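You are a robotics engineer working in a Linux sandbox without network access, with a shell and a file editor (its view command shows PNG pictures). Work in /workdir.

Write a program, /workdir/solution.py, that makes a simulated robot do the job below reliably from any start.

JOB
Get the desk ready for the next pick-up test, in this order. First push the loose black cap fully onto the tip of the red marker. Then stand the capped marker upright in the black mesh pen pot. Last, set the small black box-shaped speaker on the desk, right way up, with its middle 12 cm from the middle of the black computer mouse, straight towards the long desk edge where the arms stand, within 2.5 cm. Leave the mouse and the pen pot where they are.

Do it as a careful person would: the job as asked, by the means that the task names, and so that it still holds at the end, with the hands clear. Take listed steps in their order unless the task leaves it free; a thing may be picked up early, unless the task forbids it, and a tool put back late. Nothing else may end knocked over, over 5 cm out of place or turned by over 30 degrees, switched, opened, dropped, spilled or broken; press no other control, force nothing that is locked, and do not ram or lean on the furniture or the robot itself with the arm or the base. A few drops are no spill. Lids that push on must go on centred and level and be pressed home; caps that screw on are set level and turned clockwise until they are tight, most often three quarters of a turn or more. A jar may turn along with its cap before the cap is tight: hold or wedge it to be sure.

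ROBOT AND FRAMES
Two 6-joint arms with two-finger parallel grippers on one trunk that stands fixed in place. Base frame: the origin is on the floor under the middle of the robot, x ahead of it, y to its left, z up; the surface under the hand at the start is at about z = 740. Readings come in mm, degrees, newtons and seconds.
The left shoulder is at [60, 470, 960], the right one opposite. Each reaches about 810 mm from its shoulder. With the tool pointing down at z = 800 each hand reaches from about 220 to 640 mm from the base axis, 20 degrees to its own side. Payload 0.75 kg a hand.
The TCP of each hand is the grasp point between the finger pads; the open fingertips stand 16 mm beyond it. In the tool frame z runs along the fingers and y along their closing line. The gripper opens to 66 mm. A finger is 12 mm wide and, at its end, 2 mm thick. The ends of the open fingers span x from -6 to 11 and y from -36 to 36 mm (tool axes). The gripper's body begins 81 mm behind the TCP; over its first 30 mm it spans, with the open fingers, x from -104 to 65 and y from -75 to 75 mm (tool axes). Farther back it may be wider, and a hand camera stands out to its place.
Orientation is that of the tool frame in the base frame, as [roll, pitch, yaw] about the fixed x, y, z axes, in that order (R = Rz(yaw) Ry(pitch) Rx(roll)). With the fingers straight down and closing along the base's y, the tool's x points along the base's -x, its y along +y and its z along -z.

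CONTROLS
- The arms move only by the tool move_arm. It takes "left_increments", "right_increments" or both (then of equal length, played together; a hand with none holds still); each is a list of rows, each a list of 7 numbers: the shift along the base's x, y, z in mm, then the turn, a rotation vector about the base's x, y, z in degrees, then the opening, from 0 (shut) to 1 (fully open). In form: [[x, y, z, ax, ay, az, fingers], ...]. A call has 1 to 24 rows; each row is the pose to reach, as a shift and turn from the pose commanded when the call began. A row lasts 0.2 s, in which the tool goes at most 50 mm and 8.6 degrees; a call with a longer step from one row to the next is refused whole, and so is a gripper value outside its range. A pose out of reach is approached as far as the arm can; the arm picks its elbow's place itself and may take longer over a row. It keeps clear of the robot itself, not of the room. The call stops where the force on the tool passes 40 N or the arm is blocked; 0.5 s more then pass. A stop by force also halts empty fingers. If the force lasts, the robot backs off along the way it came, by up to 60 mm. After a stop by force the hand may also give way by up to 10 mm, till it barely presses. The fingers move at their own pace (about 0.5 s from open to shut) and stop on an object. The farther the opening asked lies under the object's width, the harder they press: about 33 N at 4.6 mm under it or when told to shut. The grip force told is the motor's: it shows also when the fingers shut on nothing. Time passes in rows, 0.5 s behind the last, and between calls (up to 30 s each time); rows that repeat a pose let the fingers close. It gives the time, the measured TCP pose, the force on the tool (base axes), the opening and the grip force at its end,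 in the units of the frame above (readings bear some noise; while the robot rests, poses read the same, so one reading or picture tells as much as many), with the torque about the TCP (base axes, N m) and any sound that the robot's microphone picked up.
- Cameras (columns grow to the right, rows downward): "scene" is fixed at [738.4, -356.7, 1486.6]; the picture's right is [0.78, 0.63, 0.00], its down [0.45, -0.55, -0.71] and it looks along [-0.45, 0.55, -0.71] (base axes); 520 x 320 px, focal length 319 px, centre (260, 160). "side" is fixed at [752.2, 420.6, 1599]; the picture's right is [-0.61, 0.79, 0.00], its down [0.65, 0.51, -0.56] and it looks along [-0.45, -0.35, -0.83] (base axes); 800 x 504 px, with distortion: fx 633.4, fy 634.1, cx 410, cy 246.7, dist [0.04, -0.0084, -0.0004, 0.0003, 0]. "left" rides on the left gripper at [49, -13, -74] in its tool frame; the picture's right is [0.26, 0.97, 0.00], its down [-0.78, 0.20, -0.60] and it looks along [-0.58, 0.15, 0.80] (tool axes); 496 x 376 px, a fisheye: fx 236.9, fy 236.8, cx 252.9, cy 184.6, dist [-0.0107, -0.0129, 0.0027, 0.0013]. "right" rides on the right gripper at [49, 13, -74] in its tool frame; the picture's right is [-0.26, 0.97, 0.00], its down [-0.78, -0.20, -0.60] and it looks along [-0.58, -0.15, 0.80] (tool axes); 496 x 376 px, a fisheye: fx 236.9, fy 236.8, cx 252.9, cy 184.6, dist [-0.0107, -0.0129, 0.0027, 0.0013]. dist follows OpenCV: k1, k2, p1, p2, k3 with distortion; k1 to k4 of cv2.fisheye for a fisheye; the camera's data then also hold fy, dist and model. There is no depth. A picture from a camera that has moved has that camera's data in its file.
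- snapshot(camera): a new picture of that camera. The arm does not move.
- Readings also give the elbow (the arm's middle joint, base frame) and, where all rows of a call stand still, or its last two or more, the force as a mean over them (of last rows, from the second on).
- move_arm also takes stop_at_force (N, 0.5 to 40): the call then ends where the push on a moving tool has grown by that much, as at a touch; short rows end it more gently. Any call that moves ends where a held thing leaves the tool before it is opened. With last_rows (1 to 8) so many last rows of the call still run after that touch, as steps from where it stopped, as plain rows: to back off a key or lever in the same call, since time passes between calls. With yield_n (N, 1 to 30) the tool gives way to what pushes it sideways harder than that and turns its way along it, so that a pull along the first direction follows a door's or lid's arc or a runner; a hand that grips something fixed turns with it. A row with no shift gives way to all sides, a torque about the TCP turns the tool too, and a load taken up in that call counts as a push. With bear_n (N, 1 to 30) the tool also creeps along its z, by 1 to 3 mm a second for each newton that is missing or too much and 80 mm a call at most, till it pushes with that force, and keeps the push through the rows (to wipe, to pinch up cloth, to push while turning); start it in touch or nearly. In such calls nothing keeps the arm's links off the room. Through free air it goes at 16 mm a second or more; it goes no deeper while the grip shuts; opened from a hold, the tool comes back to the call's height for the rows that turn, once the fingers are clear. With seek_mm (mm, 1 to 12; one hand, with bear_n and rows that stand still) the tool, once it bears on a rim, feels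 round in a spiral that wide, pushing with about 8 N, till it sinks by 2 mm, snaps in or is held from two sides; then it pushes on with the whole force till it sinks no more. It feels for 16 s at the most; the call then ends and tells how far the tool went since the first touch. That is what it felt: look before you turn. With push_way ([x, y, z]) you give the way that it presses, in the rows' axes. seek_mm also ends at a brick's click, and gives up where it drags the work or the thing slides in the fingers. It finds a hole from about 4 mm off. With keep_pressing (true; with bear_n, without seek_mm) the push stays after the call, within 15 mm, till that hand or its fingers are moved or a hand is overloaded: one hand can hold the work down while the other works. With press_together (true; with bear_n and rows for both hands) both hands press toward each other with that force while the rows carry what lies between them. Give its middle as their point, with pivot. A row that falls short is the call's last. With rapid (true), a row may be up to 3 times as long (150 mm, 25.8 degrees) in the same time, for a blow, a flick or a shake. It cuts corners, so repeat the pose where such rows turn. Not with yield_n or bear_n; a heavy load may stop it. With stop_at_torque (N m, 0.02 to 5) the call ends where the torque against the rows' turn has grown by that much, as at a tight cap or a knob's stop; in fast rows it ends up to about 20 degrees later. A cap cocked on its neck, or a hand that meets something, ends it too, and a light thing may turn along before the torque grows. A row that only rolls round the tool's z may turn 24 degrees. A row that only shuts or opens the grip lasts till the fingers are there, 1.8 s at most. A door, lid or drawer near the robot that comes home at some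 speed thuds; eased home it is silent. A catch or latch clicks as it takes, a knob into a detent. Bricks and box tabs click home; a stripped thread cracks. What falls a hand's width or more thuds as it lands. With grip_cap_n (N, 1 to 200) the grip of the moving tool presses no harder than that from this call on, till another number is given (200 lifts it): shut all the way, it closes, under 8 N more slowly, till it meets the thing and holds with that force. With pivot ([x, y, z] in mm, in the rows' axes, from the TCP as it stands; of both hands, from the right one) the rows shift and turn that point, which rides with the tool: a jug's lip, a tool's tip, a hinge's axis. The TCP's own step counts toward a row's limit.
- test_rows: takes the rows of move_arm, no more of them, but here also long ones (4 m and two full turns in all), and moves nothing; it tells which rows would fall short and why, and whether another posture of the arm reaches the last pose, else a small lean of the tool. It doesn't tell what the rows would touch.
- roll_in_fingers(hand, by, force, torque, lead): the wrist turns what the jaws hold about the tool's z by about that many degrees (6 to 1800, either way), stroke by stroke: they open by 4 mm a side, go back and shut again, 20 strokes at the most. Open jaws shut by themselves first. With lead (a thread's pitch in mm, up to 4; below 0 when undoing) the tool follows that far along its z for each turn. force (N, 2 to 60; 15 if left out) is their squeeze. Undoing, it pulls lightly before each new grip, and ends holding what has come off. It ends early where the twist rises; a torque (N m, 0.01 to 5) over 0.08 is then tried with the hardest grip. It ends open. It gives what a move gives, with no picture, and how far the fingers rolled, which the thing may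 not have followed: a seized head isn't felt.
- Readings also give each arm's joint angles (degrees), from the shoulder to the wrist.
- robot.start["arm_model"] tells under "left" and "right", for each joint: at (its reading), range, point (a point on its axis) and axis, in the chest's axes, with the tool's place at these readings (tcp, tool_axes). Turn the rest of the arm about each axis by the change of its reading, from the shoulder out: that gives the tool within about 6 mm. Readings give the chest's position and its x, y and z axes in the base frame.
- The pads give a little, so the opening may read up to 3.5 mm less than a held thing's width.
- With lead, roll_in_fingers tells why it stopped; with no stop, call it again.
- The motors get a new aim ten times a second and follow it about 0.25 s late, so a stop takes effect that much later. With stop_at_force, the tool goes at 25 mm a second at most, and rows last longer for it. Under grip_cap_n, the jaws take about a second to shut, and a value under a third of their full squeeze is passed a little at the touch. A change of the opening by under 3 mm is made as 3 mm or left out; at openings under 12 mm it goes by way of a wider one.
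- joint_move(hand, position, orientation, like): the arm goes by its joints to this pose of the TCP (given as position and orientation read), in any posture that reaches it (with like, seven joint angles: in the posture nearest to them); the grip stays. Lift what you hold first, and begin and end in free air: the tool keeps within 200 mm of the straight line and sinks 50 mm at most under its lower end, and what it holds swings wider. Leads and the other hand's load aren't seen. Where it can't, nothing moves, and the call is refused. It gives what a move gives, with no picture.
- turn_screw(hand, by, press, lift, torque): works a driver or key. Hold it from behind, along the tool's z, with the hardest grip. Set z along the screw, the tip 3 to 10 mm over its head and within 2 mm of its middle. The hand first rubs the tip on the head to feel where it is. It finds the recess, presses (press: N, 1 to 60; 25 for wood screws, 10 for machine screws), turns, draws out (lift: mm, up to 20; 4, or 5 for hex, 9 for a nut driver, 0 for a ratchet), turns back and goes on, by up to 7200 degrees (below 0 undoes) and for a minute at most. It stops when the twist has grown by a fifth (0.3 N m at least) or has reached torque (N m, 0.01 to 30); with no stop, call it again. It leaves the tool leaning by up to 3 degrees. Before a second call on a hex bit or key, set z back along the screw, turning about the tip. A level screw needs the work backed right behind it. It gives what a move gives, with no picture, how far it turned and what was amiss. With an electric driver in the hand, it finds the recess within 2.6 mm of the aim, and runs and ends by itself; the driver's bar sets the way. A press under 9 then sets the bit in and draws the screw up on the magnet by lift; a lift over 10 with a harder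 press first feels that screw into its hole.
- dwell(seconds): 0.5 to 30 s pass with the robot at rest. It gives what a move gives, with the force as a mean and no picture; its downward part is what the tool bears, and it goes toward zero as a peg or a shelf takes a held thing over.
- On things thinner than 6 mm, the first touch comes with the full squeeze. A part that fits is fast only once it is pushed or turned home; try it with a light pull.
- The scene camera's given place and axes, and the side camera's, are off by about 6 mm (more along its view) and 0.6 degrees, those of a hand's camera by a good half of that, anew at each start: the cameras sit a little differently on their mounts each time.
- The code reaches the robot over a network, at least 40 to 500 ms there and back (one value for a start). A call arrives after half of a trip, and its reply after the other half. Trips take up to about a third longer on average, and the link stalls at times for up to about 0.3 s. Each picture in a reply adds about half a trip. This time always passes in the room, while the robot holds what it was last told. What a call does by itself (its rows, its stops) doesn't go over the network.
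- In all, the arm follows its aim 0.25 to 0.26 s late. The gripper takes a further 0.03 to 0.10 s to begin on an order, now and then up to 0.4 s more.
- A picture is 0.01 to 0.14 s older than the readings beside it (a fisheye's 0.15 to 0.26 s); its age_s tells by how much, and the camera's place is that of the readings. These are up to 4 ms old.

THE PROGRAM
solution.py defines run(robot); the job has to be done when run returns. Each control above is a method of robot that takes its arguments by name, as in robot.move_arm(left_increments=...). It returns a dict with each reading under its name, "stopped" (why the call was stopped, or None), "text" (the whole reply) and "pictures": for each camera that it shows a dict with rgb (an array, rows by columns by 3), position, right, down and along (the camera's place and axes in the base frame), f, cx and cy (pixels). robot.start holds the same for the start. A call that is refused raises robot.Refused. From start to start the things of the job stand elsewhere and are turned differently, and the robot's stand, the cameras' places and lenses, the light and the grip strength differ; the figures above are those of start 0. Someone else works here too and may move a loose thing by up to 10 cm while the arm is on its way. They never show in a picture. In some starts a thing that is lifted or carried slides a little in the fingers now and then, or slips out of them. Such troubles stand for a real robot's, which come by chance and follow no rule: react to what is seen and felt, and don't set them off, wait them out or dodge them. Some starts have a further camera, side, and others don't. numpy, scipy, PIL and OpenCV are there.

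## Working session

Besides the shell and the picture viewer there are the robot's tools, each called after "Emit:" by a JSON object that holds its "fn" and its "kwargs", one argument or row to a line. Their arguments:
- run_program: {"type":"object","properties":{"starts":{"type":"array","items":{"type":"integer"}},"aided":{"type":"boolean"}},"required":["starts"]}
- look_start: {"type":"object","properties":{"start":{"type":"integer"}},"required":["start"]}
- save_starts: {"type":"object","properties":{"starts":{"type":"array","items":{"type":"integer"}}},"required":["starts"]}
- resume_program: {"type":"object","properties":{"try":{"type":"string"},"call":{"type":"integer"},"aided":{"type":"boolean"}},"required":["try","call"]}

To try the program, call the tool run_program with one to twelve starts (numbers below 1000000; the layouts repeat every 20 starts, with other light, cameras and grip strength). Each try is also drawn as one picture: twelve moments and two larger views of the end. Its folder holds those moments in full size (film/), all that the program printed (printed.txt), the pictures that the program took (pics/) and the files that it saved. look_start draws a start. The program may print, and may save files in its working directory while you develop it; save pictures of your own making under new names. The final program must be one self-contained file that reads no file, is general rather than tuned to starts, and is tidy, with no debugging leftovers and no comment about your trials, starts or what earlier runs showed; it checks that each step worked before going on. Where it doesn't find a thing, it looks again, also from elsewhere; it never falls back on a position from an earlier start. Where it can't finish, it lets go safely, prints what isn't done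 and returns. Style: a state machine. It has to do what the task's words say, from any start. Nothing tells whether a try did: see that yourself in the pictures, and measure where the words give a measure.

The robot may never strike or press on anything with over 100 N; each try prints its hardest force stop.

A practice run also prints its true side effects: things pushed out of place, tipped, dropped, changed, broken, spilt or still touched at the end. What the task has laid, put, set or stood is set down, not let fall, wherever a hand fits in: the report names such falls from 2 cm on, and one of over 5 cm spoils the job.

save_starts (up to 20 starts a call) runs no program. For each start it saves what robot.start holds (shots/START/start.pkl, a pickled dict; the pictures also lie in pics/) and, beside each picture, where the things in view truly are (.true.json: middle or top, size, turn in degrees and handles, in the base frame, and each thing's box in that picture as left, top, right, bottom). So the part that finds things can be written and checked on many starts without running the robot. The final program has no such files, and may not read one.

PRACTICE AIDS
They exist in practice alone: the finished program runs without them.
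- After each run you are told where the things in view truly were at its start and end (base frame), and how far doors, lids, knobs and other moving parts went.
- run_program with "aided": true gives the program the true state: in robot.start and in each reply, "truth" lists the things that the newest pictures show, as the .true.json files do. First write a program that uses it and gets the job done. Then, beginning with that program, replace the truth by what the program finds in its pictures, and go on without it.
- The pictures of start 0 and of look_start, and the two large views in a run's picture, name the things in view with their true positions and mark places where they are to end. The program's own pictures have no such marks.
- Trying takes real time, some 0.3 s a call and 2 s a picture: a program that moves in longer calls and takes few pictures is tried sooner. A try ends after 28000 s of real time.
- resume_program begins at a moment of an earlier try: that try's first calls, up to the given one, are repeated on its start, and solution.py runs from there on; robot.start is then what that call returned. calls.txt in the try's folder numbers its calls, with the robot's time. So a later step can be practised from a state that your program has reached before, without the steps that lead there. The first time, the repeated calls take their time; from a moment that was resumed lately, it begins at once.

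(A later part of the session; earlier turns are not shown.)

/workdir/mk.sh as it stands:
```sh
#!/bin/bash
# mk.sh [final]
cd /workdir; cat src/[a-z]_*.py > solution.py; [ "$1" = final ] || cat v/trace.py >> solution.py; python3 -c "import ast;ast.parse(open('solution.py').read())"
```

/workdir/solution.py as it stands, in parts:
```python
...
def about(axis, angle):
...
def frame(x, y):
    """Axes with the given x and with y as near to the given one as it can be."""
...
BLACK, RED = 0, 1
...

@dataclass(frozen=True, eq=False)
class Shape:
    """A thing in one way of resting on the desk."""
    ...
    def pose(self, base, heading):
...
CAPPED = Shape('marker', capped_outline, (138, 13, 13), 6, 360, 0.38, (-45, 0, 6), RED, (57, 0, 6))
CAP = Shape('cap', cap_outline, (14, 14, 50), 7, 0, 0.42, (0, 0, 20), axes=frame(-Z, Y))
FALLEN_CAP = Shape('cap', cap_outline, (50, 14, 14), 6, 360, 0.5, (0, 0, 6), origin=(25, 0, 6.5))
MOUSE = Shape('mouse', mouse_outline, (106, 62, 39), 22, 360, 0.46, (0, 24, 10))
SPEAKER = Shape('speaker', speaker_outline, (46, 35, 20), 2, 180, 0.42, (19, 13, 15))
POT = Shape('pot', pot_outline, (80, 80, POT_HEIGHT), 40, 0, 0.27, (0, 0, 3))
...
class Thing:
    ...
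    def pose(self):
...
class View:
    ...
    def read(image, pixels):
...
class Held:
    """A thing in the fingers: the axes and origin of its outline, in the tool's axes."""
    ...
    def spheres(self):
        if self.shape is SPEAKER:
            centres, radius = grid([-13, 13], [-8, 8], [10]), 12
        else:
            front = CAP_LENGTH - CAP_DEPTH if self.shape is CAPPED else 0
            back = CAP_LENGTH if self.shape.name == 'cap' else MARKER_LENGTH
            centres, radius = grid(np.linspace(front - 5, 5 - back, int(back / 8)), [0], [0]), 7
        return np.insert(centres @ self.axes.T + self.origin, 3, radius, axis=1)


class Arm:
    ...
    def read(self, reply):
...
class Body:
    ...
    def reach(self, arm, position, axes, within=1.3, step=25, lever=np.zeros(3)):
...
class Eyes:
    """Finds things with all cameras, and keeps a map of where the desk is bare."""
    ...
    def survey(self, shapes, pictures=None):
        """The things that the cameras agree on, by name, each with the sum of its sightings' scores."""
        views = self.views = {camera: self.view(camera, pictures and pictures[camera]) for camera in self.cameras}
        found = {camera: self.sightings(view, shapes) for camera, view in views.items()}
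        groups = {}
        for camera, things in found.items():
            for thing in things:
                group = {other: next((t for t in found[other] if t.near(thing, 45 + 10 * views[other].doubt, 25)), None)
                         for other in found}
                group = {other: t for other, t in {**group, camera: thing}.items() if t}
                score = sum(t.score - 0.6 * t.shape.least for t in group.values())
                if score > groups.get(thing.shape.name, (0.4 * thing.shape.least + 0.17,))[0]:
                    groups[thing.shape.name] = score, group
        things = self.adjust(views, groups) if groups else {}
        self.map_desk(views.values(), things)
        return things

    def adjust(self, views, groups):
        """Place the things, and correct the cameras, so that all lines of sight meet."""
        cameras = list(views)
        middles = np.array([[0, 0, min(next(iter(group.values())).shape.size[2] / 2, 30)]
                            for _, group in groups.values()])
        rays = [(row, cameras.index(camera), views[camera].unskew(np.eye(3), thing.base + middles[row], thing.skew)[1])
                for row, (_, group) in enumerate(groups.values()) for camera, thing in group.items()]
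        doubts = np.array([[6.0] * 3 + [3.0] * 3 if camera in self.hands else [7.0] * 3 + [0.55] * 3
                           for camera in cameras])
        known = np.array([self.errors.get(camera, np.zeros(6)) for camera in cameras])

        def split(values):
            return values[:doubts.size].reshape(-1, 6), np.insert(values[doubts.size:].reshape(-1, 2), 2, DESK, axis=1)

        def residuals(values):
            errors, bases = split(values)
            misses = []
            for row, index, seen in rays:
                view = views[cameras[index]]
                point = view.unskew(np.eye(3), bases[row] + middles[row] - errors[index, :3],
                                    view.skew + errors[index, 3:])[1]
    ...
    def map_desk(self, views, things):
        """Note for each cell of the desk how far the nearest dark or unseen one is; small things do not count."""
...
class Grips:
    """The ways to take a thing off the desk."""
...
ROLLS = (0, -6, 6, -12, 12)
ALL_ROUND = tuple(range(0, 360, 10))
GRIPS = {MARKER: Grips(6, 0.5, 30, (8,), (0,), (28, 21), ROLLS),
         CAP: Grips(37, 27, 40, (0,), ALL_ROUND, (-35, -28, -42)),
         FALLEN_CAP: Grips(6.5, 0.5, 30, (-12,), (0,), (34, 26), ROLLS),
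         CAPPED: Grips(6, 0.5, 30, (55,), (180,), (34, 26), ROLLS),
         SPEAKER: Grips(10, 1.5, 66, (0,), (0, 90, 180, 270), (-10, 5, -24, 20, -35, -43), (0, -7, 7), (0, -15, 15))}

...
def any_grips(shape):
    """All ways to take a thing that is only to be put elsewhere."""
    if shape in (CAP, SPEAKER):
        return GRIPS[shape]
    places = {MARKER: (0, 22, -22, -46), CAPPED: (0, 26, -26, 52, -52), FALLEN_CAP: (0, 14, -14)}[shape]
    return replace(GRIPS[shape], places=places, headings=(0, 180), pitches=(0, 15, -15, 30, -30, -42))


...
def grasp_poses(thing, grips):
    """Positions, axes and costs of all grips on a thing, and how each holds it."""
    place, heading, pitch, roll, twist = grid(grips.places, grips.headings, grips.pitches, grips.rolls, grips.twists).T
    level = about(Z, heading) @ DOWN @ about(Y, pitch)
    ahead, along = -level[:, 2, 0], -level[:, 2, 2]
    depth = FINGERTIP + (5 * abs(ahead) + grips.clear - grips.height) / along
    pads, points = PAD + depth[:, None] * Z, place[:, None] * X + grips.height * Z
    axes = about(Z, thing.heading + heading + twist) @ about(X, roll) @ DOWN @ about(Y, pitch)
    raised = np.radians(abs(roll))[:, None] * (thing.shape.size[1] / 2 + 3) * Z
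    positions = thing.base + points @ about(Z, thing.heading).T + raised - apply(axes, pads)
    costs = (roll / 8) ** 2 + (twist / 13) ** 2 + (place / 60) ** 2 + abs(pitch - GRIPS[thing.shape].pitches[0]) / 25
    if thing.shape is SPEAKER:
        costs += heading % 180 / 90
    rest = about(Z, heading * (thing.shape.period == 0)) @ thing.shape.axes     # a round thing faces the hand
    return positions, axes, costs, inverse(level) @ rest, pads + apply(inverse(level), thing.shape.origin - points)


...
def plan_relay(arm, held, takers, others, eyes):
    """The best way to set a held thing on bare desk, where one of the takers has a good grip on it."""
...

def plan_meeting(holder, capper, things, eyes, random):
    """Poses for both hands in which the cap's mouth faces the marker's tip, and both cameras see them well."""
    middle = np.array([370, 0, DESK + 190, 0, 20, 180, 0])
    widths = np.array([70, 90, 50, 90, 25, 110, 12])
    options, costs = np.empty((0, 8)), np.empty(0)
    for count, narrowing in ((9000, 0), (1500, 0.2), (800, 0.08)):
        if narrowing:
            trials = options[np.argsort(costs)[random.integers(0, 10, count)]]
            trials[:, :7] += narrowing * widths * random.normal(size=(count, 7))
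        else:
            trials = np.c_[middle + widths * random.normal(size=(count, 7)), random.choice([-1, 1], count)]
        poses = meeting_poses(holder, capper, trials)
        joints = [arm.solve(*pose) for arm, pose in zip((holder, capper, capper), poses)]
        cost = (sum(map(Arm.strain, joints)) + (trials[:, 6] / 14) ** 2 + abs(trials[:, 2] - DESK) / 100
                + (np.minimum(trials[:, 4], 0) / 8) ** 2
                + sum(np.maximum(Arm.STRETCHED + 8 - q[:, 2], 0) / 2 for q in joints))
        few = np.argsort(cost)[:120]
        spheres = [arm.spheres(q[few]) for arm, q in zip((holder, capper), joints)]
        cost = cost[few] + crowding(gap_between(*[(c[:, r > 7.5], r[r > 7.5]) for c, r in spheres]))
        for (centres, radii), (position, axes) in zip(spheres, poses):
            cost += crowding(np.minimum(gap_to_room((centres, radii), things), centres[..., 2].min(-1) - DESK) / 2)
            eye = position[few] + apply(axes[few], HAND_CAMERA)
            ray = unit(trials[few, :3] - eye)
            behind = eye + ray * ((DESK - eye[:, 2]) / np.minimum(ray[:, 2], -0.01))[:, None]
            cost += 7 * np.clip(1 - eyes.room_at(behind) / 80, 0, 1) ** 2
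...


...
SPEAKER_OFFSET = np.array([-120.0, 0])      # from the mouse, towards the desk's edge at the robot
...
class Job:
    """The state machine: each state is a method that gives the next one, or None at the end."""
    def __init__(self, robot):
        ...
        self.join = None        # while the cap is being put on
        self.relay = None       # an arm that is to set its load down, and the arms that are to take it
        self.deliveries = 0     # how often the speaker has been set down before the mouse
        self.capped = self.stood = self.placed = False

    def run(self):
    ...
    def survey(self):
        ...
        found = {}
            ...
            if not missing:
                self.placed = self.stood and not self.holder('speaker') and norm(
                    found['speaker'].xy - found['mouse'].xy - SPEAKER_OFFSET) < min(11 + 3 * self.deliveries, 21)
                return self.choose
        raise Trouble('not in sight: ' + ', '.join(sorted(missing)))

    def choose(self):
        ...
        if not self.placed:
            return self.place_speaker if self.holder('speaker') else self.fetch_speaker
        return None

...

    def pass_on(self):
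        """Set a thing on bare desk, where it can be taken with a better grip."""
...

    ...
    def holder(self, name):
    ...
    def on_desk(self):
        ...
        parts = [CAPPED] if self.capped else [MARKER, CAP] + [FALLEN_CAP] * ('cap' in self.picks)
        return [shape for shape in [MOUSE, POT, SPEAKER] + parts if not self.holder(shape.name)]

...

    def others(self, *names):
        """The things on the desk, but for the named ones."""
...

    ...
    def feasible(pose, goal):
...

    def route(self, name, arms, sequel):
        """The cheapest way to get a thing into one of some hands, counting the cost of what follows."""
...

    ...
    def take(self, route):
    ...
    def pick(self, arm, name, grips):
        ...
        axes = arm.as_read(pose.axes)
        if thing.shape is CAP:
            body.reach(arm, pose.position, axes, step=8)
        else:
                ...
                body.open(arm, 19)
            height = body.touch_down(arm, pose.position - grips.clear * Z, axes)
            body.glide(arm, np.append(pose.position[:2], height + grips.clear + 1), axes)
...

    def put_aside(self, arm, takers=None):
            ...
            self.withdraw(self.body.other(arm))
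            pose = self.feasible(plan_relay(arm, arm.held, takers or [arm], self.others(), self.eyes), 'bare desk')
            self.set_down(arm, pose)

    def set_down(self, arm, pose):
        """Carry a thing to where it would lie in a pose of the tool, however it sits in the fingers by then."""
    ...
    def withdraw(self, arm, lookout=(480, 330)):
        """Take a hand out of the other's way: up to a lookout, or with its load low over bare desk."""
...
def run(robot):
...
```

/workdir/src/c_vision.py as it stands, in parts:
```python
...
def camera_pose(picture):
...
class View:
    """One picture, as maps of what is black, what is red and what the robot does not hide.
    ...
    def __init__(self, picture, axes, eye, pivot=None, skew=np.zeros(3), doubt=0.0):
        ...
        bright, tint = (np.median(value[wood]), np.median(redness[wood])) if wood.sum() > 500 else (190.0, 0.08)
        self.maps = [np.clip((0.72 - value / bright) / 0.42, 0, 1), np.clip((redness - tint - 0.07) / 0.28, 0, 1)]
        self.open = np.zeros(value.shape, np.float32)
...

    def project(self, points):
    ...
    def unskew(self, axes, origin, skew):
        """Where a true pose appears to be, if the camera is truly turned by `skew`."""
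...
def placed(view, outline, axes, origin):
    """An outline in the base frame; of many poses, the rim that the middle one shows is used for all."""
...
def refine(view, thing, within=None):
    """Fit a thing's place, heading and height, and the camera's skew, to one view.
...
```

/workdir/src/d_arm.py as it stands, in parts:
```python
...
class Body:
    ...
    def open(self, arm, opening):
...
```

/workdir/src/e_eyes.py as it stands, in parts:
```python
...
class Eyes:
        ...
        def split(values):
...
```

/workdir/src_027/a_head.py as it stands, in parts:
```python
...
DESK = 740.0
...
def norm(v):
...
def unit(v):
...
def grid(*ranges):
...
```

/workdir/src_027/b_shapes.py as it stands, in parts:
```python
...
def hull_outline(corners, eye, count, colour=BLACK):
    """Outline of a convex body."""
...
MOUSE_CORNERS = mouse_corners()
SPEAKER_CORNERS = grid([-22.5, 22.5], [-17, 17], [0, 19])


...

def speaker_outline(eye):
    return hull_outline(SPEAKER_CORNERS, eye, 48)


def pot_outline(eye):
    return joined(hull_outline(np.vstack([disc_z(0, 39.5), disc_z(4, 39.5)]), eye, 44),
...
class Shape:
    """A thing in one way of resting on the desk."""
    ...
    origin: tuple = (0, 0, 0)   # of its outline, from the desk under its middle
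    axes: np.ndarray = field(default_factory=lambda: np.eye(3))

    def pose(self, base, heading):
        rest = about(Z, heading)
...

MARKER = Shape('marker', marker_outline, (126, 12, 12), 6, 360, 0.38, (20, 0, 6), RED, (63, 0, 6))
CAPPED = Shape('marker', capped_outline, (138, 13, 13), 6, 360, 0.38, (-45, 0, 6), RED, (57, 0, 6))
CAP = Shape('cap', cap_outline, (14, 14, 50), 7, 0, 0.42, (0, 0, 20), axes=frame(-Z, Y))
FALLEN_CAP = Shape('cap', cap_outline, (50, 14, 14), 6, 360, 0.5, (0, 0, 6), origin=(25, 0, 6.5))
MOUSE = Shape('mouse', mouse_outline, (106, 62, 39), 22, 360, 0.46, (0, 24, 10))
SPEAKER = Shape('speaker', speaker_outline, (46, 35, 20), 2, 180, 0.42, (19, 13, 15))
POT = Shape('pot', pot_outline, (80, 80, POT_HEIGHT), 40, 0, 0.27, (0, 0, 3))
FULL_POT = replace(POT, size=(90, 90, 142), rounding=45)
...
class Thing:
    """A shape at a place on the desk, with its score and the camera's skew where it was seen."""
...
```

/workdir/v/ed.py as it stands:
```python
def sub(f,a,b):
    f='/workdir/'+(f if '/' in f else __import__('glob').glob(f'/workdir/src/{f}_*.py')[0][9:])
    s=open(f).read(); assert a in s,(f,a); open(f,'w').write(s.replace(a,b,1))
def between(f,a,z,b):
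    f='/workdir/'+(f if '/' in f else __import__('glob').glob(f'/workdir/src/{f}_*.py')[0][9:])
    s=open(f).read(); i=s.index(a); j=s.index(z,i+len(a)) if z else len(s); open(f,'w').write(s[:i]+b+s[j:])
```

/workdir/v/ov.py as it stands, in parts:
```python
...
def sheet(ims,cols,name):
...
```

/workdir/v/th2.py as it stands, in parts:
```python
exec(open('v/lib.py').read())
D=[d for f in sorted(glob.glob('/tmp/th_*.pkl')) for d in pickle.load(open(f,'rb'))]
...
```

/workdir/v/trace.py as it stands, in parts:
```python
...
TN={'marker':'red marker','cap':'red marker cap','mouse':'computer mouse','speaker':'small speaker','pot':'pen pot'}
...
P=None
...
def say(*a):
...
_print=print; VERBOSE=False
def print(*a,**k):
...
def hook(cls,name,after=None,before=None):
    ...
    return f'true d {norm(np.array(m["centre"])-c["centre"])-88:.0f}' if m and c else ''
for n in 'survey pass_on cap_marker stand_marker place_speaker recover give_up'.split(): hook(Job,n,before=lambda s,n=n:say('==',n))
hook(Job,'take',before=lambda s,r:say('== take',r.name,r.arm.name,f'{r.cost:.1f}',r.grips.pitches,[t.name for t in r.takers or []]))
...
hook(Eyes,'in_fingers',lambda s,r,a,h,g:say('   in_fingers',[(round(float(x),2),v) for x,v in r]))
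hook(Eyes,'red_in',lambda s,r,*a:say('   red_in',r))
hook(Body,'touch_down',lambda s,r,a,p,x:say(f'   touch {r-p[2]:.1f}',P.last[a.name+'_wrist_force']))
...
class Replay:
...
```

```bash
cd /workdir; python3 - <<'E'
import json
d=json.load(open('shots/5/pics/000_side.true.json')); print(d.keys()); print([t for t in d['things'] if 'mouse'==t['name'][-5:] or 'goal' in t['name'] or 'speaker' in t['name']]); print({k:v for k,v in d.items() if k!='things'})
import cv2,numpy as np
ims=[cv2.imread(f'runs/{r}/film.png')[600:,:640] for r in('030_start10','031_start109')]
cv2.imwrite('v/a.png',np.hstack(ims))
E
```

```text
dict_keys(['time_s', 'things'])
[{'name': 'small speaker', 'centre': [578.0, 1.0, 750.0], 'size': [46.0, 35.0, 20.0], 'yaw': -27.0, 'tilt': 0, 'foot_top_z': [740.0, 759.0], 'box': [472, 351, 495, 383]}, {'name': 'computer mouse', 'centre': [640.0, -104.0, 760.0], 'size': [62.0, 106.0, 39.0], 'yaw': -89.0, 'tilt': 0, 'foot_top_z': [740.0, 779.0], 'box': [415, 386, 465, 456]}]
{'time_s': 0.0}
```

View /workdir/v/a.png

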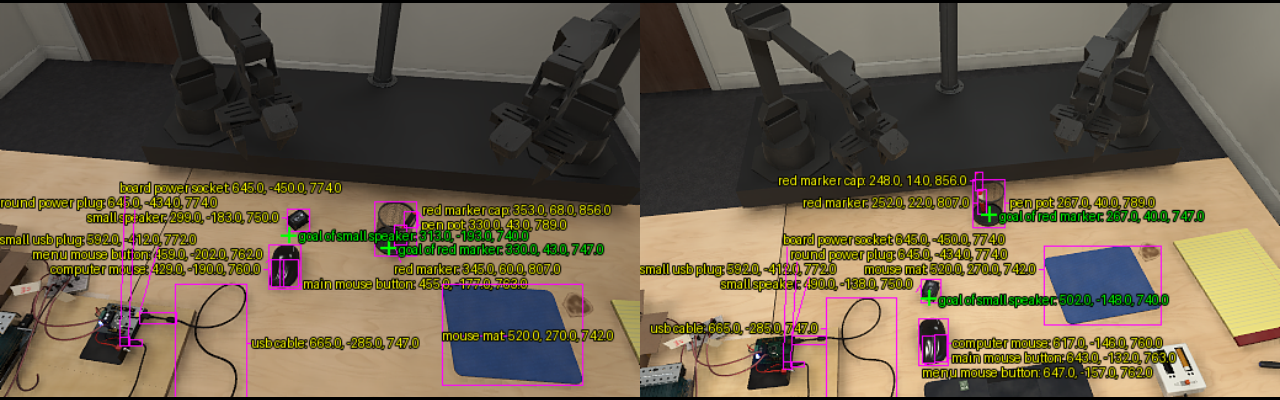

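```bash
cd /workdir; cat > v/pl.py <<'E'
import sys,glob,pickle
src=open(glob.glob(f'/workdir/runs/{sys.argv[1]}*')[0]+'/solution.py').read(); exec(src)
def T(n): return np.array(P.T[TN[n]]['centre'][:2])
_sd=Job.set_down; _lg=Job.let_go; _sv=Eyes.survey
def lg(s,arm,pose,o):
    if pose.held.shape is SPEAKER:
        o_=arm.position+arm.axes@arm.held.origin
        _print(R.i,'before touch: believed',o_[:2],'true',T('speaker'),'err',o_[:2]-T('speaker'),'mouse err',s.things['mouse'].xy-T('mouse'),'goal',s.things['mouse'].xy+SPEAKER_OFFSET,'skew',arm.skew)
    _lg(s,arm,pose,o)
    if pose.held.shape is SPEAKER: _print(R.i,'after',T('speaker'),'off',T('speaker')-T('mouse')-SPEAKER_OFFSET)
Job.let_go=lg
def sv(s,*a):
    r=_sv(s,*a)
    if JOB.stood and 'mouse' in r and 'speaker' in r: _print('  ',R.i,'rel err',r['speaker'].xy-r['mouse'].xy-T('speaker')+T('mouse'))
    return r
Eyes.survey=sv
R=Replay(sys.argv[1]); print=lambda *a:0
JOB=type('J',(),{'stood':0})
try: run(R)
except End: pass
E
export OMP_NUM_THREADS=1; time (python3 v/pl.py 030_start10 > /tmp/a.txt & python3 v/pl.py 030_start18 > /tmp/b.txt; wait); cat /tmp/a.txt /tmp/b.txt
```

```text
   242 rel err [ 2.4 -0.3]
   247 rel err [ 2.8 -0.1]
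   252 rel err [ 1.6 -1. ]
   257 rel err [3. 0.]
   262 rel err [ 1.7 -0.3]
   267 rel err [ 2.2 -0.5]
295 before touch: believed [498.3 -59.5] true [493. -54.] err [ 5.3 -5.5] mouse err [-0.5  2.4] goal [ 308.5 -187.6] skew [ 1.8  0.1 -1. ]
306 after [494. -57.] off [185. 133.]
   310 rel err [2.1 0.3]
   316 rel err [2.4 0.9]
353 before touch: believed [ 303.4 -185. ] true [ 299. -178.] err [ 4.4 -7. ] mouse err [-5.4  6.2] goal [ 303.6 -183.8] skew [ 4.3  0.5 -1.8]
360 after [ 298. -179.] off [-11.  11.]
   364 rel err [0.4 0.5]
   369 rel err [0.4 0.5]
   374 rel err [0.3 1.6]
   379 rel err [0.4 1.6]
   384 rel err [1.1 1.4]
   389 rel err [-0.   0.7]
412 before touch: believed [ 308.  -193.5] true [ 303. -187.] err [ 5.  -6.5] mouse err [-3.1 -0.7] goal [ 305.9 -190.7] skew [ 6.   2.7 -2.3]
419 after [ 299. -183.] off [-10.   7.]
   423 rel err [0.5 1. ]
   428 rel err [0.5 1. ]
   433 rel err [0.6 1.9]
   205 rel err [-1.  0.]
   210 rel err [-0.9  0. ]
   215 rel err [-0.6  0.4]
   220 rel err [-0.5  0. ]
   225 rel err [-0.7  0.2]
   230 rel err [-0.7  0.4]
254 before touch: believed [ 334.3 -117.1] true [ 330. -119.] err [4.3 1.9] mouse err [-12.    8.1] goal [ 335.  -115.9] skew [ 3.1  0.8 -0.6]
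261 after [ 330. -117.] off [-17.   7.]
   265 rel err [-0.3 -0.6]
   270 rel err [-0.6  0.1]
   275 rel err [ 0.2 -0. ]
   280 rel err [0.1 0. ]
   285 rel err [ 0.5 -0.2]
   290 rel err [ 0.1 -0.5]
   314 rel err [ 0.6 -0.1]
   319 rel err [ 0.7 -0.1]
   324 rel err [ 1.4 -1.4]
   329 rel err [ 6.1 -6.6]
348 before touch: believed [ 347.8 -128.6] true [ 343. -120.] err [ 4.8 -8.6] mouse err [ 0.9 -4.1] goal [ 347.9 -128.1] skew [ 4.1 -0.9 -0.2]
356 after [ 348. -115.] off [1. 9.]
   360 rel err [-0.2 -0.4]
   365 rel err [ 0.4 -0.3]
   370 rel err [-0.1 -0. ]
real	2m41.637s
user	5m7.702s
sys	0m0.519s
```

```bash
cd /workdir; cat > v/sp_pics.py <<'E'
# crops of the speaker by true tilt
import sys,cv2,numpy as np,glob,pickle,collections
out=collections.defaultdict(list)
for run in sorted(glob.glob('/workdir/runs/0[123]*')):
    try: log=pickle.load(open(run+'/log.pkl','rb'))
    except Exception: continue
    if len(log[0])!=3: continue
    files={c:sorted(glob.glob(f'{run}/pics/*_{c}.png'),key=lambda f:int(f.split('/')[-1].split('_')[0])) for c in('left','right','scene','side')}
    for i,(n,k,r) in enumerate(log):
        for c in (r.get('pictures') or {}):
            if not files[c]: continue
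            f=files[c].pop(0); t=[t for t in r.get('truth') or [] if t['name']=='small speaker']
            if t and i and t[0]['centre'][2]<765: out[round(t[0].get('tilt',0)/45)*45].append((run[14:],i,c,f,t[0]))
for k,v in out.items(): print(k,len(v),collections.Counter((a[0],a[2]) for a in v).most_common(8))
pickle.dump(dict(out),open('/tmp/sp.pkl','wb')); print(v[0])
E
python3 v/sp_pics.py | cut -c1-400
```

```text
0 5336 [(('027_start10', 'right'), 252), (('027_start10', 'left'), 232), (('027_start10', 'scene'), 177), (('027_start10', 'side'), 177), (('026_start27', 'left'), 145), (('026_start7', 'left'), 143), (('024_start26', 'left'), 139), (('024_start6', 'left'), 130)]
180 198 [(('021_start7', 'left'), 40), (('019_start7', 'left'), 34), (('018_start5', 'scene'), 31), (('018_start5', 'side'), 31), (('018_start5', 'left'), 31), (('018_start5', 'right'), 31)]
45 1 [(('026_start7', 'left'), 1)]
('026_start7', 925, 'left', '/workdir/runs/026_start7/pics/990_left.png', {'name': 'small speaker', 'centre': [499.0, 178.0, 762.0], 'size': [46.0, 35.0, 20.0], 'yaw': 90.0, 'tilt': 40, 'foot_top_z': [739.0, 786.0]})
```

```bash
cd /workdir; cat > v/sp_crop.py <<'E'
exec(open('v/lib.py').read())
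import random
D=pickle.load(open('/tmp/sp.pkl','rb')); random.seed(int(sys.argv[1]))
def load(f):
    p=json.load(open(f[:-4]+'.json')); p['rgb']=cv2.imread(f)[...,::-1].copy(); return p
def cut(a):
    run,i,c,f,t=a; p=load(f); v=View(p,*camera_pose(p))
    th=Thing(SPEAKER,np.r_[t['centre'][:2],DESK],t['yaw']); v.doubt=3.0 if v.fisheye else 0.3
    th=refine(v,th,8)
    if th.score<0.6: return None
    uv=v.project(placed(v,SPEAKER.outline,*v.unskew(*th.pose(),th.skew))[0]); cc=(uv.min(0)+uv.max(0))/2; h=(uv.max(0)-uv.min(0)).max()*0.65; k=75/h
    im=cv2.warpAffine(np.clip(p['rgb'].astype(float)**0.7*5.3,0,255).astype(np.uint8)[...,::-1],np.float32([[k,0,75-k*cc[0]],[0,k,75-k*cc[1]]]),(150,150),flags=cv2.INTER_CUBIC)
    cv2.putText(im,f'{run[9:]} {c[:2]} {norm(v.eye-th.base):.0f}',(2,12),0,0.4,(255,0,0),1); return im
rows=[]
for tilt,cams,n in((180,'lr',10),(180,'s',10),(0,'lr',20),(0,'s',10)):
    L=[a for a in D[tilt] if a[2][0] in cams and a[0][:3] not in('024','025','026')]; random.shuffle(L); ims=[]
    for a in L:
        im=cut(a)
        if im is not None: ims.append(im)
        if len(ims)==n: break
    rows+=ims+[np.zeros((150,150,3),np.uint8)]*(n-len(ims))
sheet(rows,10,'v/a.png')
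E
python3 v/sp_crop.py 1
```

```text
(no output)
```

View /workdir/v/a.png

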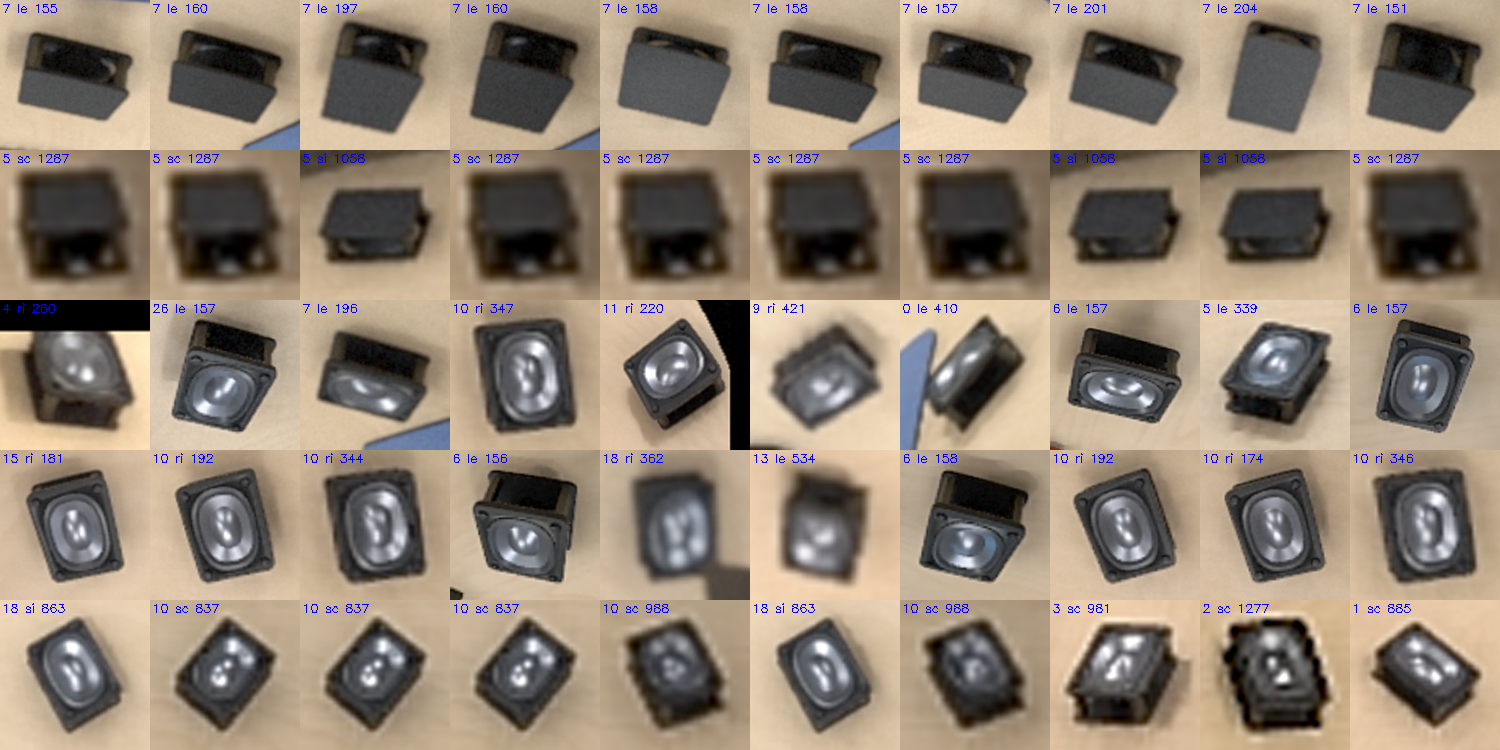

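```bash
cd /workdir; python3 - <<'E'
exec(open('v/ed.py').read())
sub('c',"        self.maps = [np.clip((0.72 - value / bright) / 0.42, 0, 1),","        self.light = value / bright\n        self.maps = [np.clip((0.72 - self.light) / 0.42, 0, 1),")
sub('b',"SPEAKER_CORNERS = grid([-22.5, 22.5], [-17, 17], [0, 19])\n","")
between('b',"def speaker_outline(eye):","def pot_outline","")
sub('b',"SPEAKER = Shape('speaker', speaker_outline, (46, 35, 20), 2, 180, 0.42, (19, 13, 15))\n",'''SPEAKER = speaker_shape((46, 35, 20), Z, 0.42)
OVERTURNED = speaker_shape((46, 35, 20), -Z, 0.42)
ON_SIDE = speaker_shape((46, 20, 35), -Y, 0.5)
ON_END = speaker_shape((35, 20, 46), -Y, 0.5)
''')
sub('b','''    axes: np.ndarray = field(default_factory=lambda: np.eye(3))
''','''    axes: np.ndarray = field(default_factory=lambda: np.eye(3))
    front: np.ndarray = None    # the way that the speaker's cone or the cap's red end faces
''')
sub('b','''MARKER = Shape(''','''def speaker_shape(size, front, least):
    corners = grid([-0.5, 0.5], [-0.5, 0.5], [0, 1]) * np.subtract(size, 1)
    return Shape('speaker', lambda eye: hull_outline(corners, eye, 48), size, 2, 180, least, corners[-1] - 4,
                 front=front)


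MARKER = Shape(''')
sub('b',"(0, 0, 6), origin=(25, 0, 6.5))","(0, 0, 6), origin=(25, 0, 6.5), front=-X)")
E
cat > v/sp_shine.py <<'E'
exec(open('v/lib.py').read())
import random
D=pickle.load(open('/tmp/sp.pkl','rb')); random.seed(1)
def load(f):
    p=json.load(open(f[:-4]+'.json')); p['rgb']=cv2.imread(f)[...,::-1].copy(); return p
def one(a):
    run,i,c,f,t=a; p=load(f); v=View(p,*camera_pose(p))
    th=Thing(SPEAKER,np.r_[t['centre'][:2],DESK],t['yaw']); v.doubt=3.0 if v.fisheye else 0.3
    th=refine(v,th,8)
    if th.score<0.6: return None
    ax,o=v.unskew(*th.pose(),th.skew)
    pts=o+(grid(np.linspace(-13,13,13),np.linspace(-8.5,8.5,9),[19]))@ax.T
    L=v.read(v.light,v.project(pts)); cos=unit(v.eye-pts.mean(0))@ax[:,2]; lo,hi=np.percentile(L,[10,95])
    return c[0]!='s',cos,v.focal[0]/norm(v.eye-o),L.std(),L.std()/L.mean(),hi-lo,(hi-lo)/(hi+lo),run
from multiprocessing import Pool
for tilt in(180,0):
    L=[a for a in D[tilt] if a[0][:3] not in('024','025','026') and a[0]!='027_start10']; random.shuffle(L)
    R=[r for r in Pool().map(one,L[:600]) if r]
    A=np.array([r[:-1] for r in R],float)
    for hand in(1,0):
        B=A[(A[:,0]==hand)&(A[:,1]>0.35)]; print(tilt,hand,len(B)); print(np.array2string(np.percentile(B[:,1:],[0,2,10,50,90,98,100],axis=0).T,precision=3))
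E
export OMP_NUM_THREADS=1; time python3 v/sp_shine.py
```

```text
180 1 75
[[0.413 0.464 0.503 0.59  0.878 0.898 0.989]
 [0.69  1.143 1.164 1.223 1.529 1.544 1.57 ]
 [0.006 0.006 0.006 0.008 0.011 0.016 0.03 ]
 [0.022 0.024 0.026 0.035 0.048 0.056 0.105]
 [0.015 0.017 0.018 0.024 0.031 0.043 0.081]
 [0.03  0.032 0.037 0.048 0.069 0.08  0.144]]
180 0 38
[[0.456 0.456 0.456 0.456 0.655 0.655 0.655]
 [0.342 0.342 0.342 0.342 0.454 0.454 0.454]
 [0.005 0.006 0.006 0.008 0.01  0.011 0.011]
 [0.031 0.035 0.038 0.05  0.069 0.078 0.079]
 [0.015 0.015 0.018 0.023 0.029 0.033 0.033]
 [0.043 0.045 0.056 0.073 0.094 0.114 0.116]]
0 1 128
[[0.367 0.425 0.484 0.633 0.881 0.956 1.   ]
 [0.38  0.41  0.463 1.166 1.525 1.597 2.256]
 [0.114 0.133 0.156 0.219 0.272 0.302 0.307]
 [0.216 0.233 0.282 0.389 0.484 0.528 0.562]
 [0.307 0.38  0.48  0.669 0.85  0.959 1.011]
 [0.299 0.321 0.38  0.493 0.563 0.598 0.605]]
0 0 199
[[0.547 0.638 0.674 0.807 0.907 0.947 0.962]
 [0.31  0.332 0.384 0.502 0.654 0.705 0.813]
 [0.11  0.133 0.148 0.188 0.264 0.306 0.309]
 [0.203 0.269 0.305 0.351 0.451 0.598 0.615]
 [0.304 0.383 0.425 0.552 0.833 0.89  0.899]
 [0.273 0.367 0.399 0.461 0.577 0.67  0.675]]
real	0m25.488s
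user	0m46.309s
sys	0m2.726s
```

```bash
cd /workdir; python3 - <<'E'
exec(open('v/ed.py').read())
sub('d','''        if self.shape is SPEAKER:
            centres, radius = grid([-13, 13], [-8, 8], [10]), 12
''','''        if self.shape.name == 'speaker':
            centres, radius = grid([-0.5, 0.5], [-0.5, 0.5], [0, 1]) * np.subtract(self.shape.size, 20) + 10 * Z, 12
''')
sub('e','''        self.map_desk(views.values(), things)
        return things
''','''        self.map_desk(views.values(), things)
        return {name: thing if thing.shape.front is None else self.facing(thing) for name, thing in things.items()}

    def facing(self, thing):
        """The speaker or a fallen cap, turned to face the way that its shiny cone or its red end is seen to."""
        shape, votes = thing.shape, 0
        patch = grid(*[np.linspace(-0.27, 0.27, 9)] * 3) * (1 - abs(shape.front))
        for view in self.views.values():
            seen = refine(view, thing, 8)
            axes, base = view.unskew(about(Z, seen.heading), seen.base, seen.skew)
            for way in (1, -1):
                points = base + ((patch + (way * shape.front + Z) / 2) * shape.size) @ axes.T
                pixels = view.project(points)
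                if (seen.score > 0.5 and way * unit(view.eye - points[0]) @ axes @ shape.front > 0.3
                        and view.read(view.open, pixels).min() > 0.9):
                    mark = (view.read(view.maps[RED], pixels).mean() / 0.15 if shape is FALLEN_CAP
                            else view.read(view.light, pixels).std() / 0.065)
                    votes += way * min(mark - 1, 1)
        if votes >= 0:
            return thing
        opposite = {SPEAKER: OVERTURNED, OVERTURNED: SPEAKER}.get(shape, shape)
        return replace(thing, shape=opposite, heading=thing.heading + 180)
''')
between('f','''         SPEAKER: Grips(10''','''@dataclass
class Pose''','''         SPEAKER: Grips(10, 1.5, 66, (0,), SQUARE, (-10, 5, -24, 20, -35, -43), (0, -7, 7), (0, -15, 15)),
         OVERTURNED: Grips(10, 1.5, 66, (0,), SQUARE, (-48,), (0, -7, 7), (0, -15, 15)),
         ON_SIDE: Grips(17.5, 9.5, 66, (0,), (90,), (42,)),
         ON_END: Grips(23, 15, 66, (0,), (90,), (42,))}


def grip_sets(shape):
    """The grips on a shape, in sets that each hold it in the same way."""
    sets = [GRIPS[shape]]
    if sets[0].headings == SQUARE:
        sets = [replace(sets[0], headings=(0, 180), opening=54), replace(sets[0], headings=(90, 270))]
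    return [replace(grips, pitches=(pitch,)) for grips in sets for pitch in grips.pitches]


def any_grips(shape):
    """All ways to take a thing that is only to be put elsewhere."""
    pitches = (0, 15, -15, 30, -30, -42)
    if shape is CAP:
        return GRIPS[CAP]
    if shape.name == 'speaker':
        headings = (90, 270) if shape in (ON_SIDE, ON_END) else SQUARE
        return replace(GRIPS[SPEAKER], height=GRIPS[shape].height, clear=GRIPS[shape].clear, headings=headings)
    places = {MARKER: (0, 22, -22, -46), CAPPED: (0, 26, -26, 52, -52), FALLEN_CAP: (0, 14, -14)}[shape]
    return replace(GRIPS[shape], places=places, headings=(0, 180), pitches=pitches)


''')
sub('f',"    pitches = (0, 15, -15, 30, -30, -42)\n","")
sub('f',"headings=(0, 180), pitches=pitches)","headings=(0, 180), pitches=(0, 15, -15, 30, -30, -42))")
sub('f',"ALL_ROUND = tuple","SQUARE = (0, 90, 180, 270)\nALL_ROUND = tuple")
sub('f',"    if thing.shape is SPEAKER:\n        costs += heading","    if thing.shape is SPEAKER:\n        costs += heading")
sub('f','''def plan_meeting(''','''def tipped_up(held):
    """How a speaker that is not upright sits in the same fingers, after a quarter turn towards upright."""
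    x, y, z = held.axes.T
    if held.shape is OVERTURNED:
        shape, side = (ON_END, x) if abs(x[2]) > abs(y[2]) else (ON_SIDE, y)
        axes = frame(np.cross(side, z) * np.sign(side[2]), z)
    else:
        along = x if held.shape is ON_SIDE else z
        shape, axes = SPEAKER, frame(along, np.cross(along, y))
    return Held(shape, axes, held.origin + (held.shape.size[2] * z - shape.size[2] * axes[:, 2]) / 2)


def plan_meeting(''')
sub('h','''            return self.place_speaker if self.holder('speaker') else self.fetch_speaker
''','''            if self.holder('speaker'):
                return self.place_speaker
            return self.fetch_speaker if self.things['speaker'].shape is SPEAKER else self.turn_speaker
''')
sub('h','''    def pass_on(self):''','''    def turn_speaker(self):
        """Give a speaker that has fallen over a quarter turn towards upright."""
        route = self.route('speaker', self.arms, lambda arm, held: self.relaying(arm, tipped_up(held), self.arms).cost)
        self.take(route)
        if not route.takers:
            route.arm.held = tipped_up(route.arm.held)
            self.relay = route.arm, self.arms
        return self.choose

    def pass_on(self):''')
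sub('h','''        self.relay = None
        self.withdraw(arm)
        return self.choose
''','''        self.relay = None
        return self.survey
''')
sub('h','''    def route(self, name, arms, sequel):''','''    def relaying(self, arm, held, takers):
        return plan_relay(arm, held, takers, self.others(held.shape.name), self.eyes)

    def route(self, name, arms, sequel):''')
sub('h',"self.feasible(plan_relay(arm, arm.held, takers or [arm], self.others(), self.eyes), 'bare desk')\n            self.set_down(arm, pose)","self.feasible(self.relaying(arm, arm.held, takers or [arm]), 'bare desk')\n            self.set_down(arm, pose)")
sub('h','''        return [shape for shape in [MOUSE, POT, SPEAKER] + parts if''','''        speaker = [SPEAKER] + [ON_SIDE, ON_END] * ('speaker' in self.picks)
        return [shape for shape in [MOUSE, POT] + speaker + parts if''')
between('h','''                self.placed = self.stood and''','''                return self.choose''','''                self.placed = self.stood and self.speaker_in_place()
''')
sub('h','''    def others(self, *names):''','''    def speaker_in_place(self):
        speaker, goal = self.things.get('speaker'), self.things['mouse'].xy + SPEAKER_OFFSET
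        return bool(speaker) and speaker.shape is SPEAKER and norm(speaker.xy - goal) < min(10 + 2 * self.deliveries, 20)

    def others(self, *names):''')
between('h','''        if thing.shape is CAP:
            body.reach(arm, pose.position, axes, step=8)''','''            height = body.touch_down''','''        if grips.clear > 5:
            body.reach(arm, pose.position, axes, step=8)
        else:
            body.reach(arm, pose.position + (11 if name == 'speaker' else 6) * Z, axes, step=8)
            if name != 'speaker':
                body.open(arm, 19)
''')
sub('h',"        if pose.held.shape is SPEAKER:\n","        if pose.held.shape.name == 'speaker':\n")
sub('v/trace.py',"'survey pass_on","'survey turn_speaker pass_on")
sub('v/trace.py',"hook(Eyes,'red_in'","""def sname(s): return [k for k,v in globals().items() if v is s and k.isupper()][0]
def _facing(s,r,t):
    T=P.T.get(TN[t.shape.name],{})
    if r.shape is not SPEAKER or T.get('tilt'): say('   facing',sname(r.shape),round(r.heading),'true',T.get('yaw'),T.get('tilt'))
hook(Eyes,'facing',_facing)
hook(Eyes,'red_in'""")
E
cat > dev/x11.py <<'E'
# the speaker is first turned onto its back, then left to the program
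FAKE=[2]
_f=Eyes.facing
def facing(s,t):
    r=_f(s,t)
    if FAKE[0] and r.shape.name=='speaker':
        r=replace(r,shape={SPEAKER:OVERTURNED,OVERTURNED:SPEAKER}.get(r.shape,r.shape),heading=r.heading+180)
        if r.shape is SPEAKER: FAKE[0]=0; _print('now truly overturned',P.T['small speaker']); return _f(s,t)
    return r
Eyes.facing=facing
Eyes.red_in=lambda s,p:True
_b=Job.begin
def begin(s):
    _b(s); s.capped=s.stood=True; s.extra=[s.things.pop(n) for n in('marker','cap')]; return s.choose
Job.begin=begin
_o=Job.others
Job.others=lambda s,*n:_o(s,*n)+s.extra
E
./mk.sh; cat dev/x11.py >> solution.py
```

```text
(no output)
```

Emit:
{"fn": "run_program", "kwargs": {
  "starts": [20,24],
  "aided": true
}}

```text
start 20: the program ran to its end; ended at 986 s after 647 calls; force stops 0; side effects: none; picture: runs/032_start20/film.png
truly, at the start (base frame, mm): red marker middle [463.0, 50.0, 746.0], turned -90.0 degrees; pen pot middle [360.0, 299.0, 789.0], turned -23.0 degrees; small speaker middle [591.0, 209.0, 750.0], turned 121.0 degrees; desk top [645.0, -300.0, 740.0], turned -90.0 degrees; computer mouse middle [556.0, -43.0, 760.0], turned -89.0 degrees; red marker cap middle [550.0, 30.0, 765.0], turned -90.0 degrees; main mouse button middle [582.0, -30.0, 763.0], turned to -0.0 degrees (shut 0.0, open 2.0); scroll wheel middle [587.0, -42.0, 761.0], turned to -0.0 degrees (shut 0.0, open 360.0); menu mouse button middle [586.0, -55.0, 762.0], turned to -0.0 degrees (shut 0.0, open 2.0)
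truly, at the end (base frame, mm): red marker middle [463.0, 50.0, 746.0], turned -90.0 degrees; pen pot middle [360.0, 299.0, 789.0], turned -23.0 degrees; small speaker middle [434.0, -37.0, 750.0], turned 41.0 degrees; desk top [645.0, -300.0, 740.0], turned -90.0 degrees; computer mouse middle [556.0, -43.0, 760.0], turned -89.0 degrees; mouse mat middle [570.0, 370.0, 742.0], turned -87.0 degrees; red marker cap middle [550.0, 30.0, 765.0], turned -90.0 degrees; small usb plug middle [642.0, -312.0, 772.0], turned -2.0 degrees; menu mouse button middle [586.0, -55.0, 762.0], turned to -0.0 degrees (shut 0.0, open 2.0); scroll wheel middle [587.0, -42.0, 761.0], turned to -0.0 degrees (shut 0.0, open 360.0); main mouse button middle [582.0, -30.0, 763.0], turned to -0.0 degrees (shut 0.0, open 2.0); round power plug middle [695.0, -334.0, 774.0], turned -2.0 degrees; first signal lead middle [584.0, -520.0, 779.0]; green circuit board middle [676.0, -393.0, 769.0], turned -92.0 degrees; wide tape strip middle [601.0, -476.0, 740.0], turned -90.0 degrees
truly, parts that move: main mouse button turns from 0 (shut) to 2 (open) degrees: -0 at the start, -0 to -0 on the way, -0 at the end; scroll wheel turns from 0 (shut) to 360 (open) degrees: -0 at the start, -0 to -0 on the way, -0 at the end; menu mouse button turns from 0 (shut) to 2 (open) degrees: -0 at the start, -0 to -0 on the way, -0 at the end; left carton flap turns from 180 (shut) to 0 (open) degrees: -0 at the start, -0 to -0 on the way, -0 at the end; front carton flap turns from 180 (shut) to 0 (open) degrees: 25 at the start, 25 to 25 on the way, 25 at the end; second charger bay slides from 0 (shut) to 0 (open) mm: -0 at the start, -0 to -0 on the way, -0 at the end; ctrl key slides from 0 (shut) to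 2 (open) mm: -0 at the start, -0 to -0 on the way, -0 at the end; fn key slides from 0 (shut) to 2 (open) mm: -0 at the start, -0 to -0 on the way, -0 at the end
pass_on: the speaker has slipped out of the left hand
now truly overturned {'name': 'small speaker', 'centre': [409.0, -53.0, 750.0], 'size': [46.0, 35.0, 20.0], 'yaw': 117.0, 'tilt': 180, 'foot_top_z': [740.0, 759.0]}
The desk is ready.
648 calls, picks ['speaker', 'speaker', 'speaker', 'speaker', 'speaker', 'speaker', 'speaker', 'speaker', 'speaker', 'speaker', 'speaker'] pecks 0

start 24: the program ran to its end; ended at 635 s after 423 calls; force stops 0; side effects: none; picture: runs/032_start24/film.png
truly, at the start (base frame, mm): red marker middle [463.0, 50.0, 746.0], turned -90.0 degrees; pen pot middle [325.0, 84.0, 789.0], turned 171.0 degrees; small speaker middle [510.0, 162.0, 750.0], turned 103.0 degrees; desk top [645.0, -300.0, 740.0], turned -90.0 degrees; computer mouse middle [677.0, 40.0, 760.0], turned -89.0 degrees; red marker cap middle [550.0, 30.0, 765.0], turned -90.0 degrees; small usb plug middle [642.0, -312.0, 772.0], turned -2.0 degrees
truly, at the end (base frame, mm): red marker middle [463.0, 50.0, 746.0], turned -90.0 degrees; pen pot middle [325.0, 84.0, 789.0], turned 171.0 degrees; small speaker middle [552.0, 34.0, 757.0], turned 55.0 degrees; desk top [645.0, -300.0, 740.0], turned -90.0 degrees; computer mouse middle [677.0, 40.0, 760.0], turned -89.0 degrees; mouse mat middle [570.0, 370.0, 742.0], turned -87.0 degrees; small usb plug middle [642.0, -312.0, 772.0], turned -2.0 degrees; red marker cap middle [568.0, 25.0, 746.0], turned -50.0 degrees; eighth lead plug middle [669.0, -400.0, 785.0], turned -92.0 degrees; seventh lead plug middle [676.0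, -389.0, 785.0], turned -92.0 degrees; first signal lead middle [584.0, -520.0, 779.0]; first lead plug middle [556.0, -526.0, 756.0], turned -70.0 degrees; green circuit board middle [676.0, -393.0, 769.0], turned -92.0 degrees; round power plug middle [695.0, -334.0, 774.0], turned -2.0 degrees; wide tape strip middle [600.0, -476.0, 740.0], turned -90.0 degrees; board power socket middle [695.0, -350.0, 774.0], slid to 0.0 (shut 0.0, open 0.0)
truly, parts that move: left carton flap turns from 180 (shut) to 0 (open) degrees: -0 at the start, -0 to -0 on the way, -0 at the end; front carton flap turns from 180 (shut) to 0 (open) degrees: 25 at the start, 25 to 25 on the way, 25 at the end; main mouse button turns from 0 (shut) to 2 (open) degrees: -0 at the start, -0 to -0 on the way, -0 at the end; scroll wheel turns from 0 (shut) to 360 (open) degrees: -0 at the start, -0 to -0 on the way, -0 at the end; menu mouse button turns from 0 (shut) to 2 (open) degrees: -0 at the start, -0 to -0 on the way, -0 at the end; second charger bay slides from 0 (shut) to 0 (open) mm: -0 at the start, -0 to -0 on the way, -0 at the end; alt key slides from 0 (shut) to 2 (open) mm: -0 at the start, -0 to -0 on the way, -0 at the end; space key slides from 0 (shut) to 2 (open) mm: -0 at the start, -0 to -0 on the way, -0 at the end
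turn_speaker: the speaker is not where it was
now truly overturned {'name': 'small speaker', 'centre': [443.0, -123.0, 750.0], 'size': [46.0, 35.0, 20.0], 'yaw': -59.0, 'tilt': 180, 'foot_top_z': [740.0, 759.0]}
The desk is ready.
424 calls, picks ['speaker', 'speaker', 'speaker', 'speaker', 'speaker', 'speaker'] pecks 0
```

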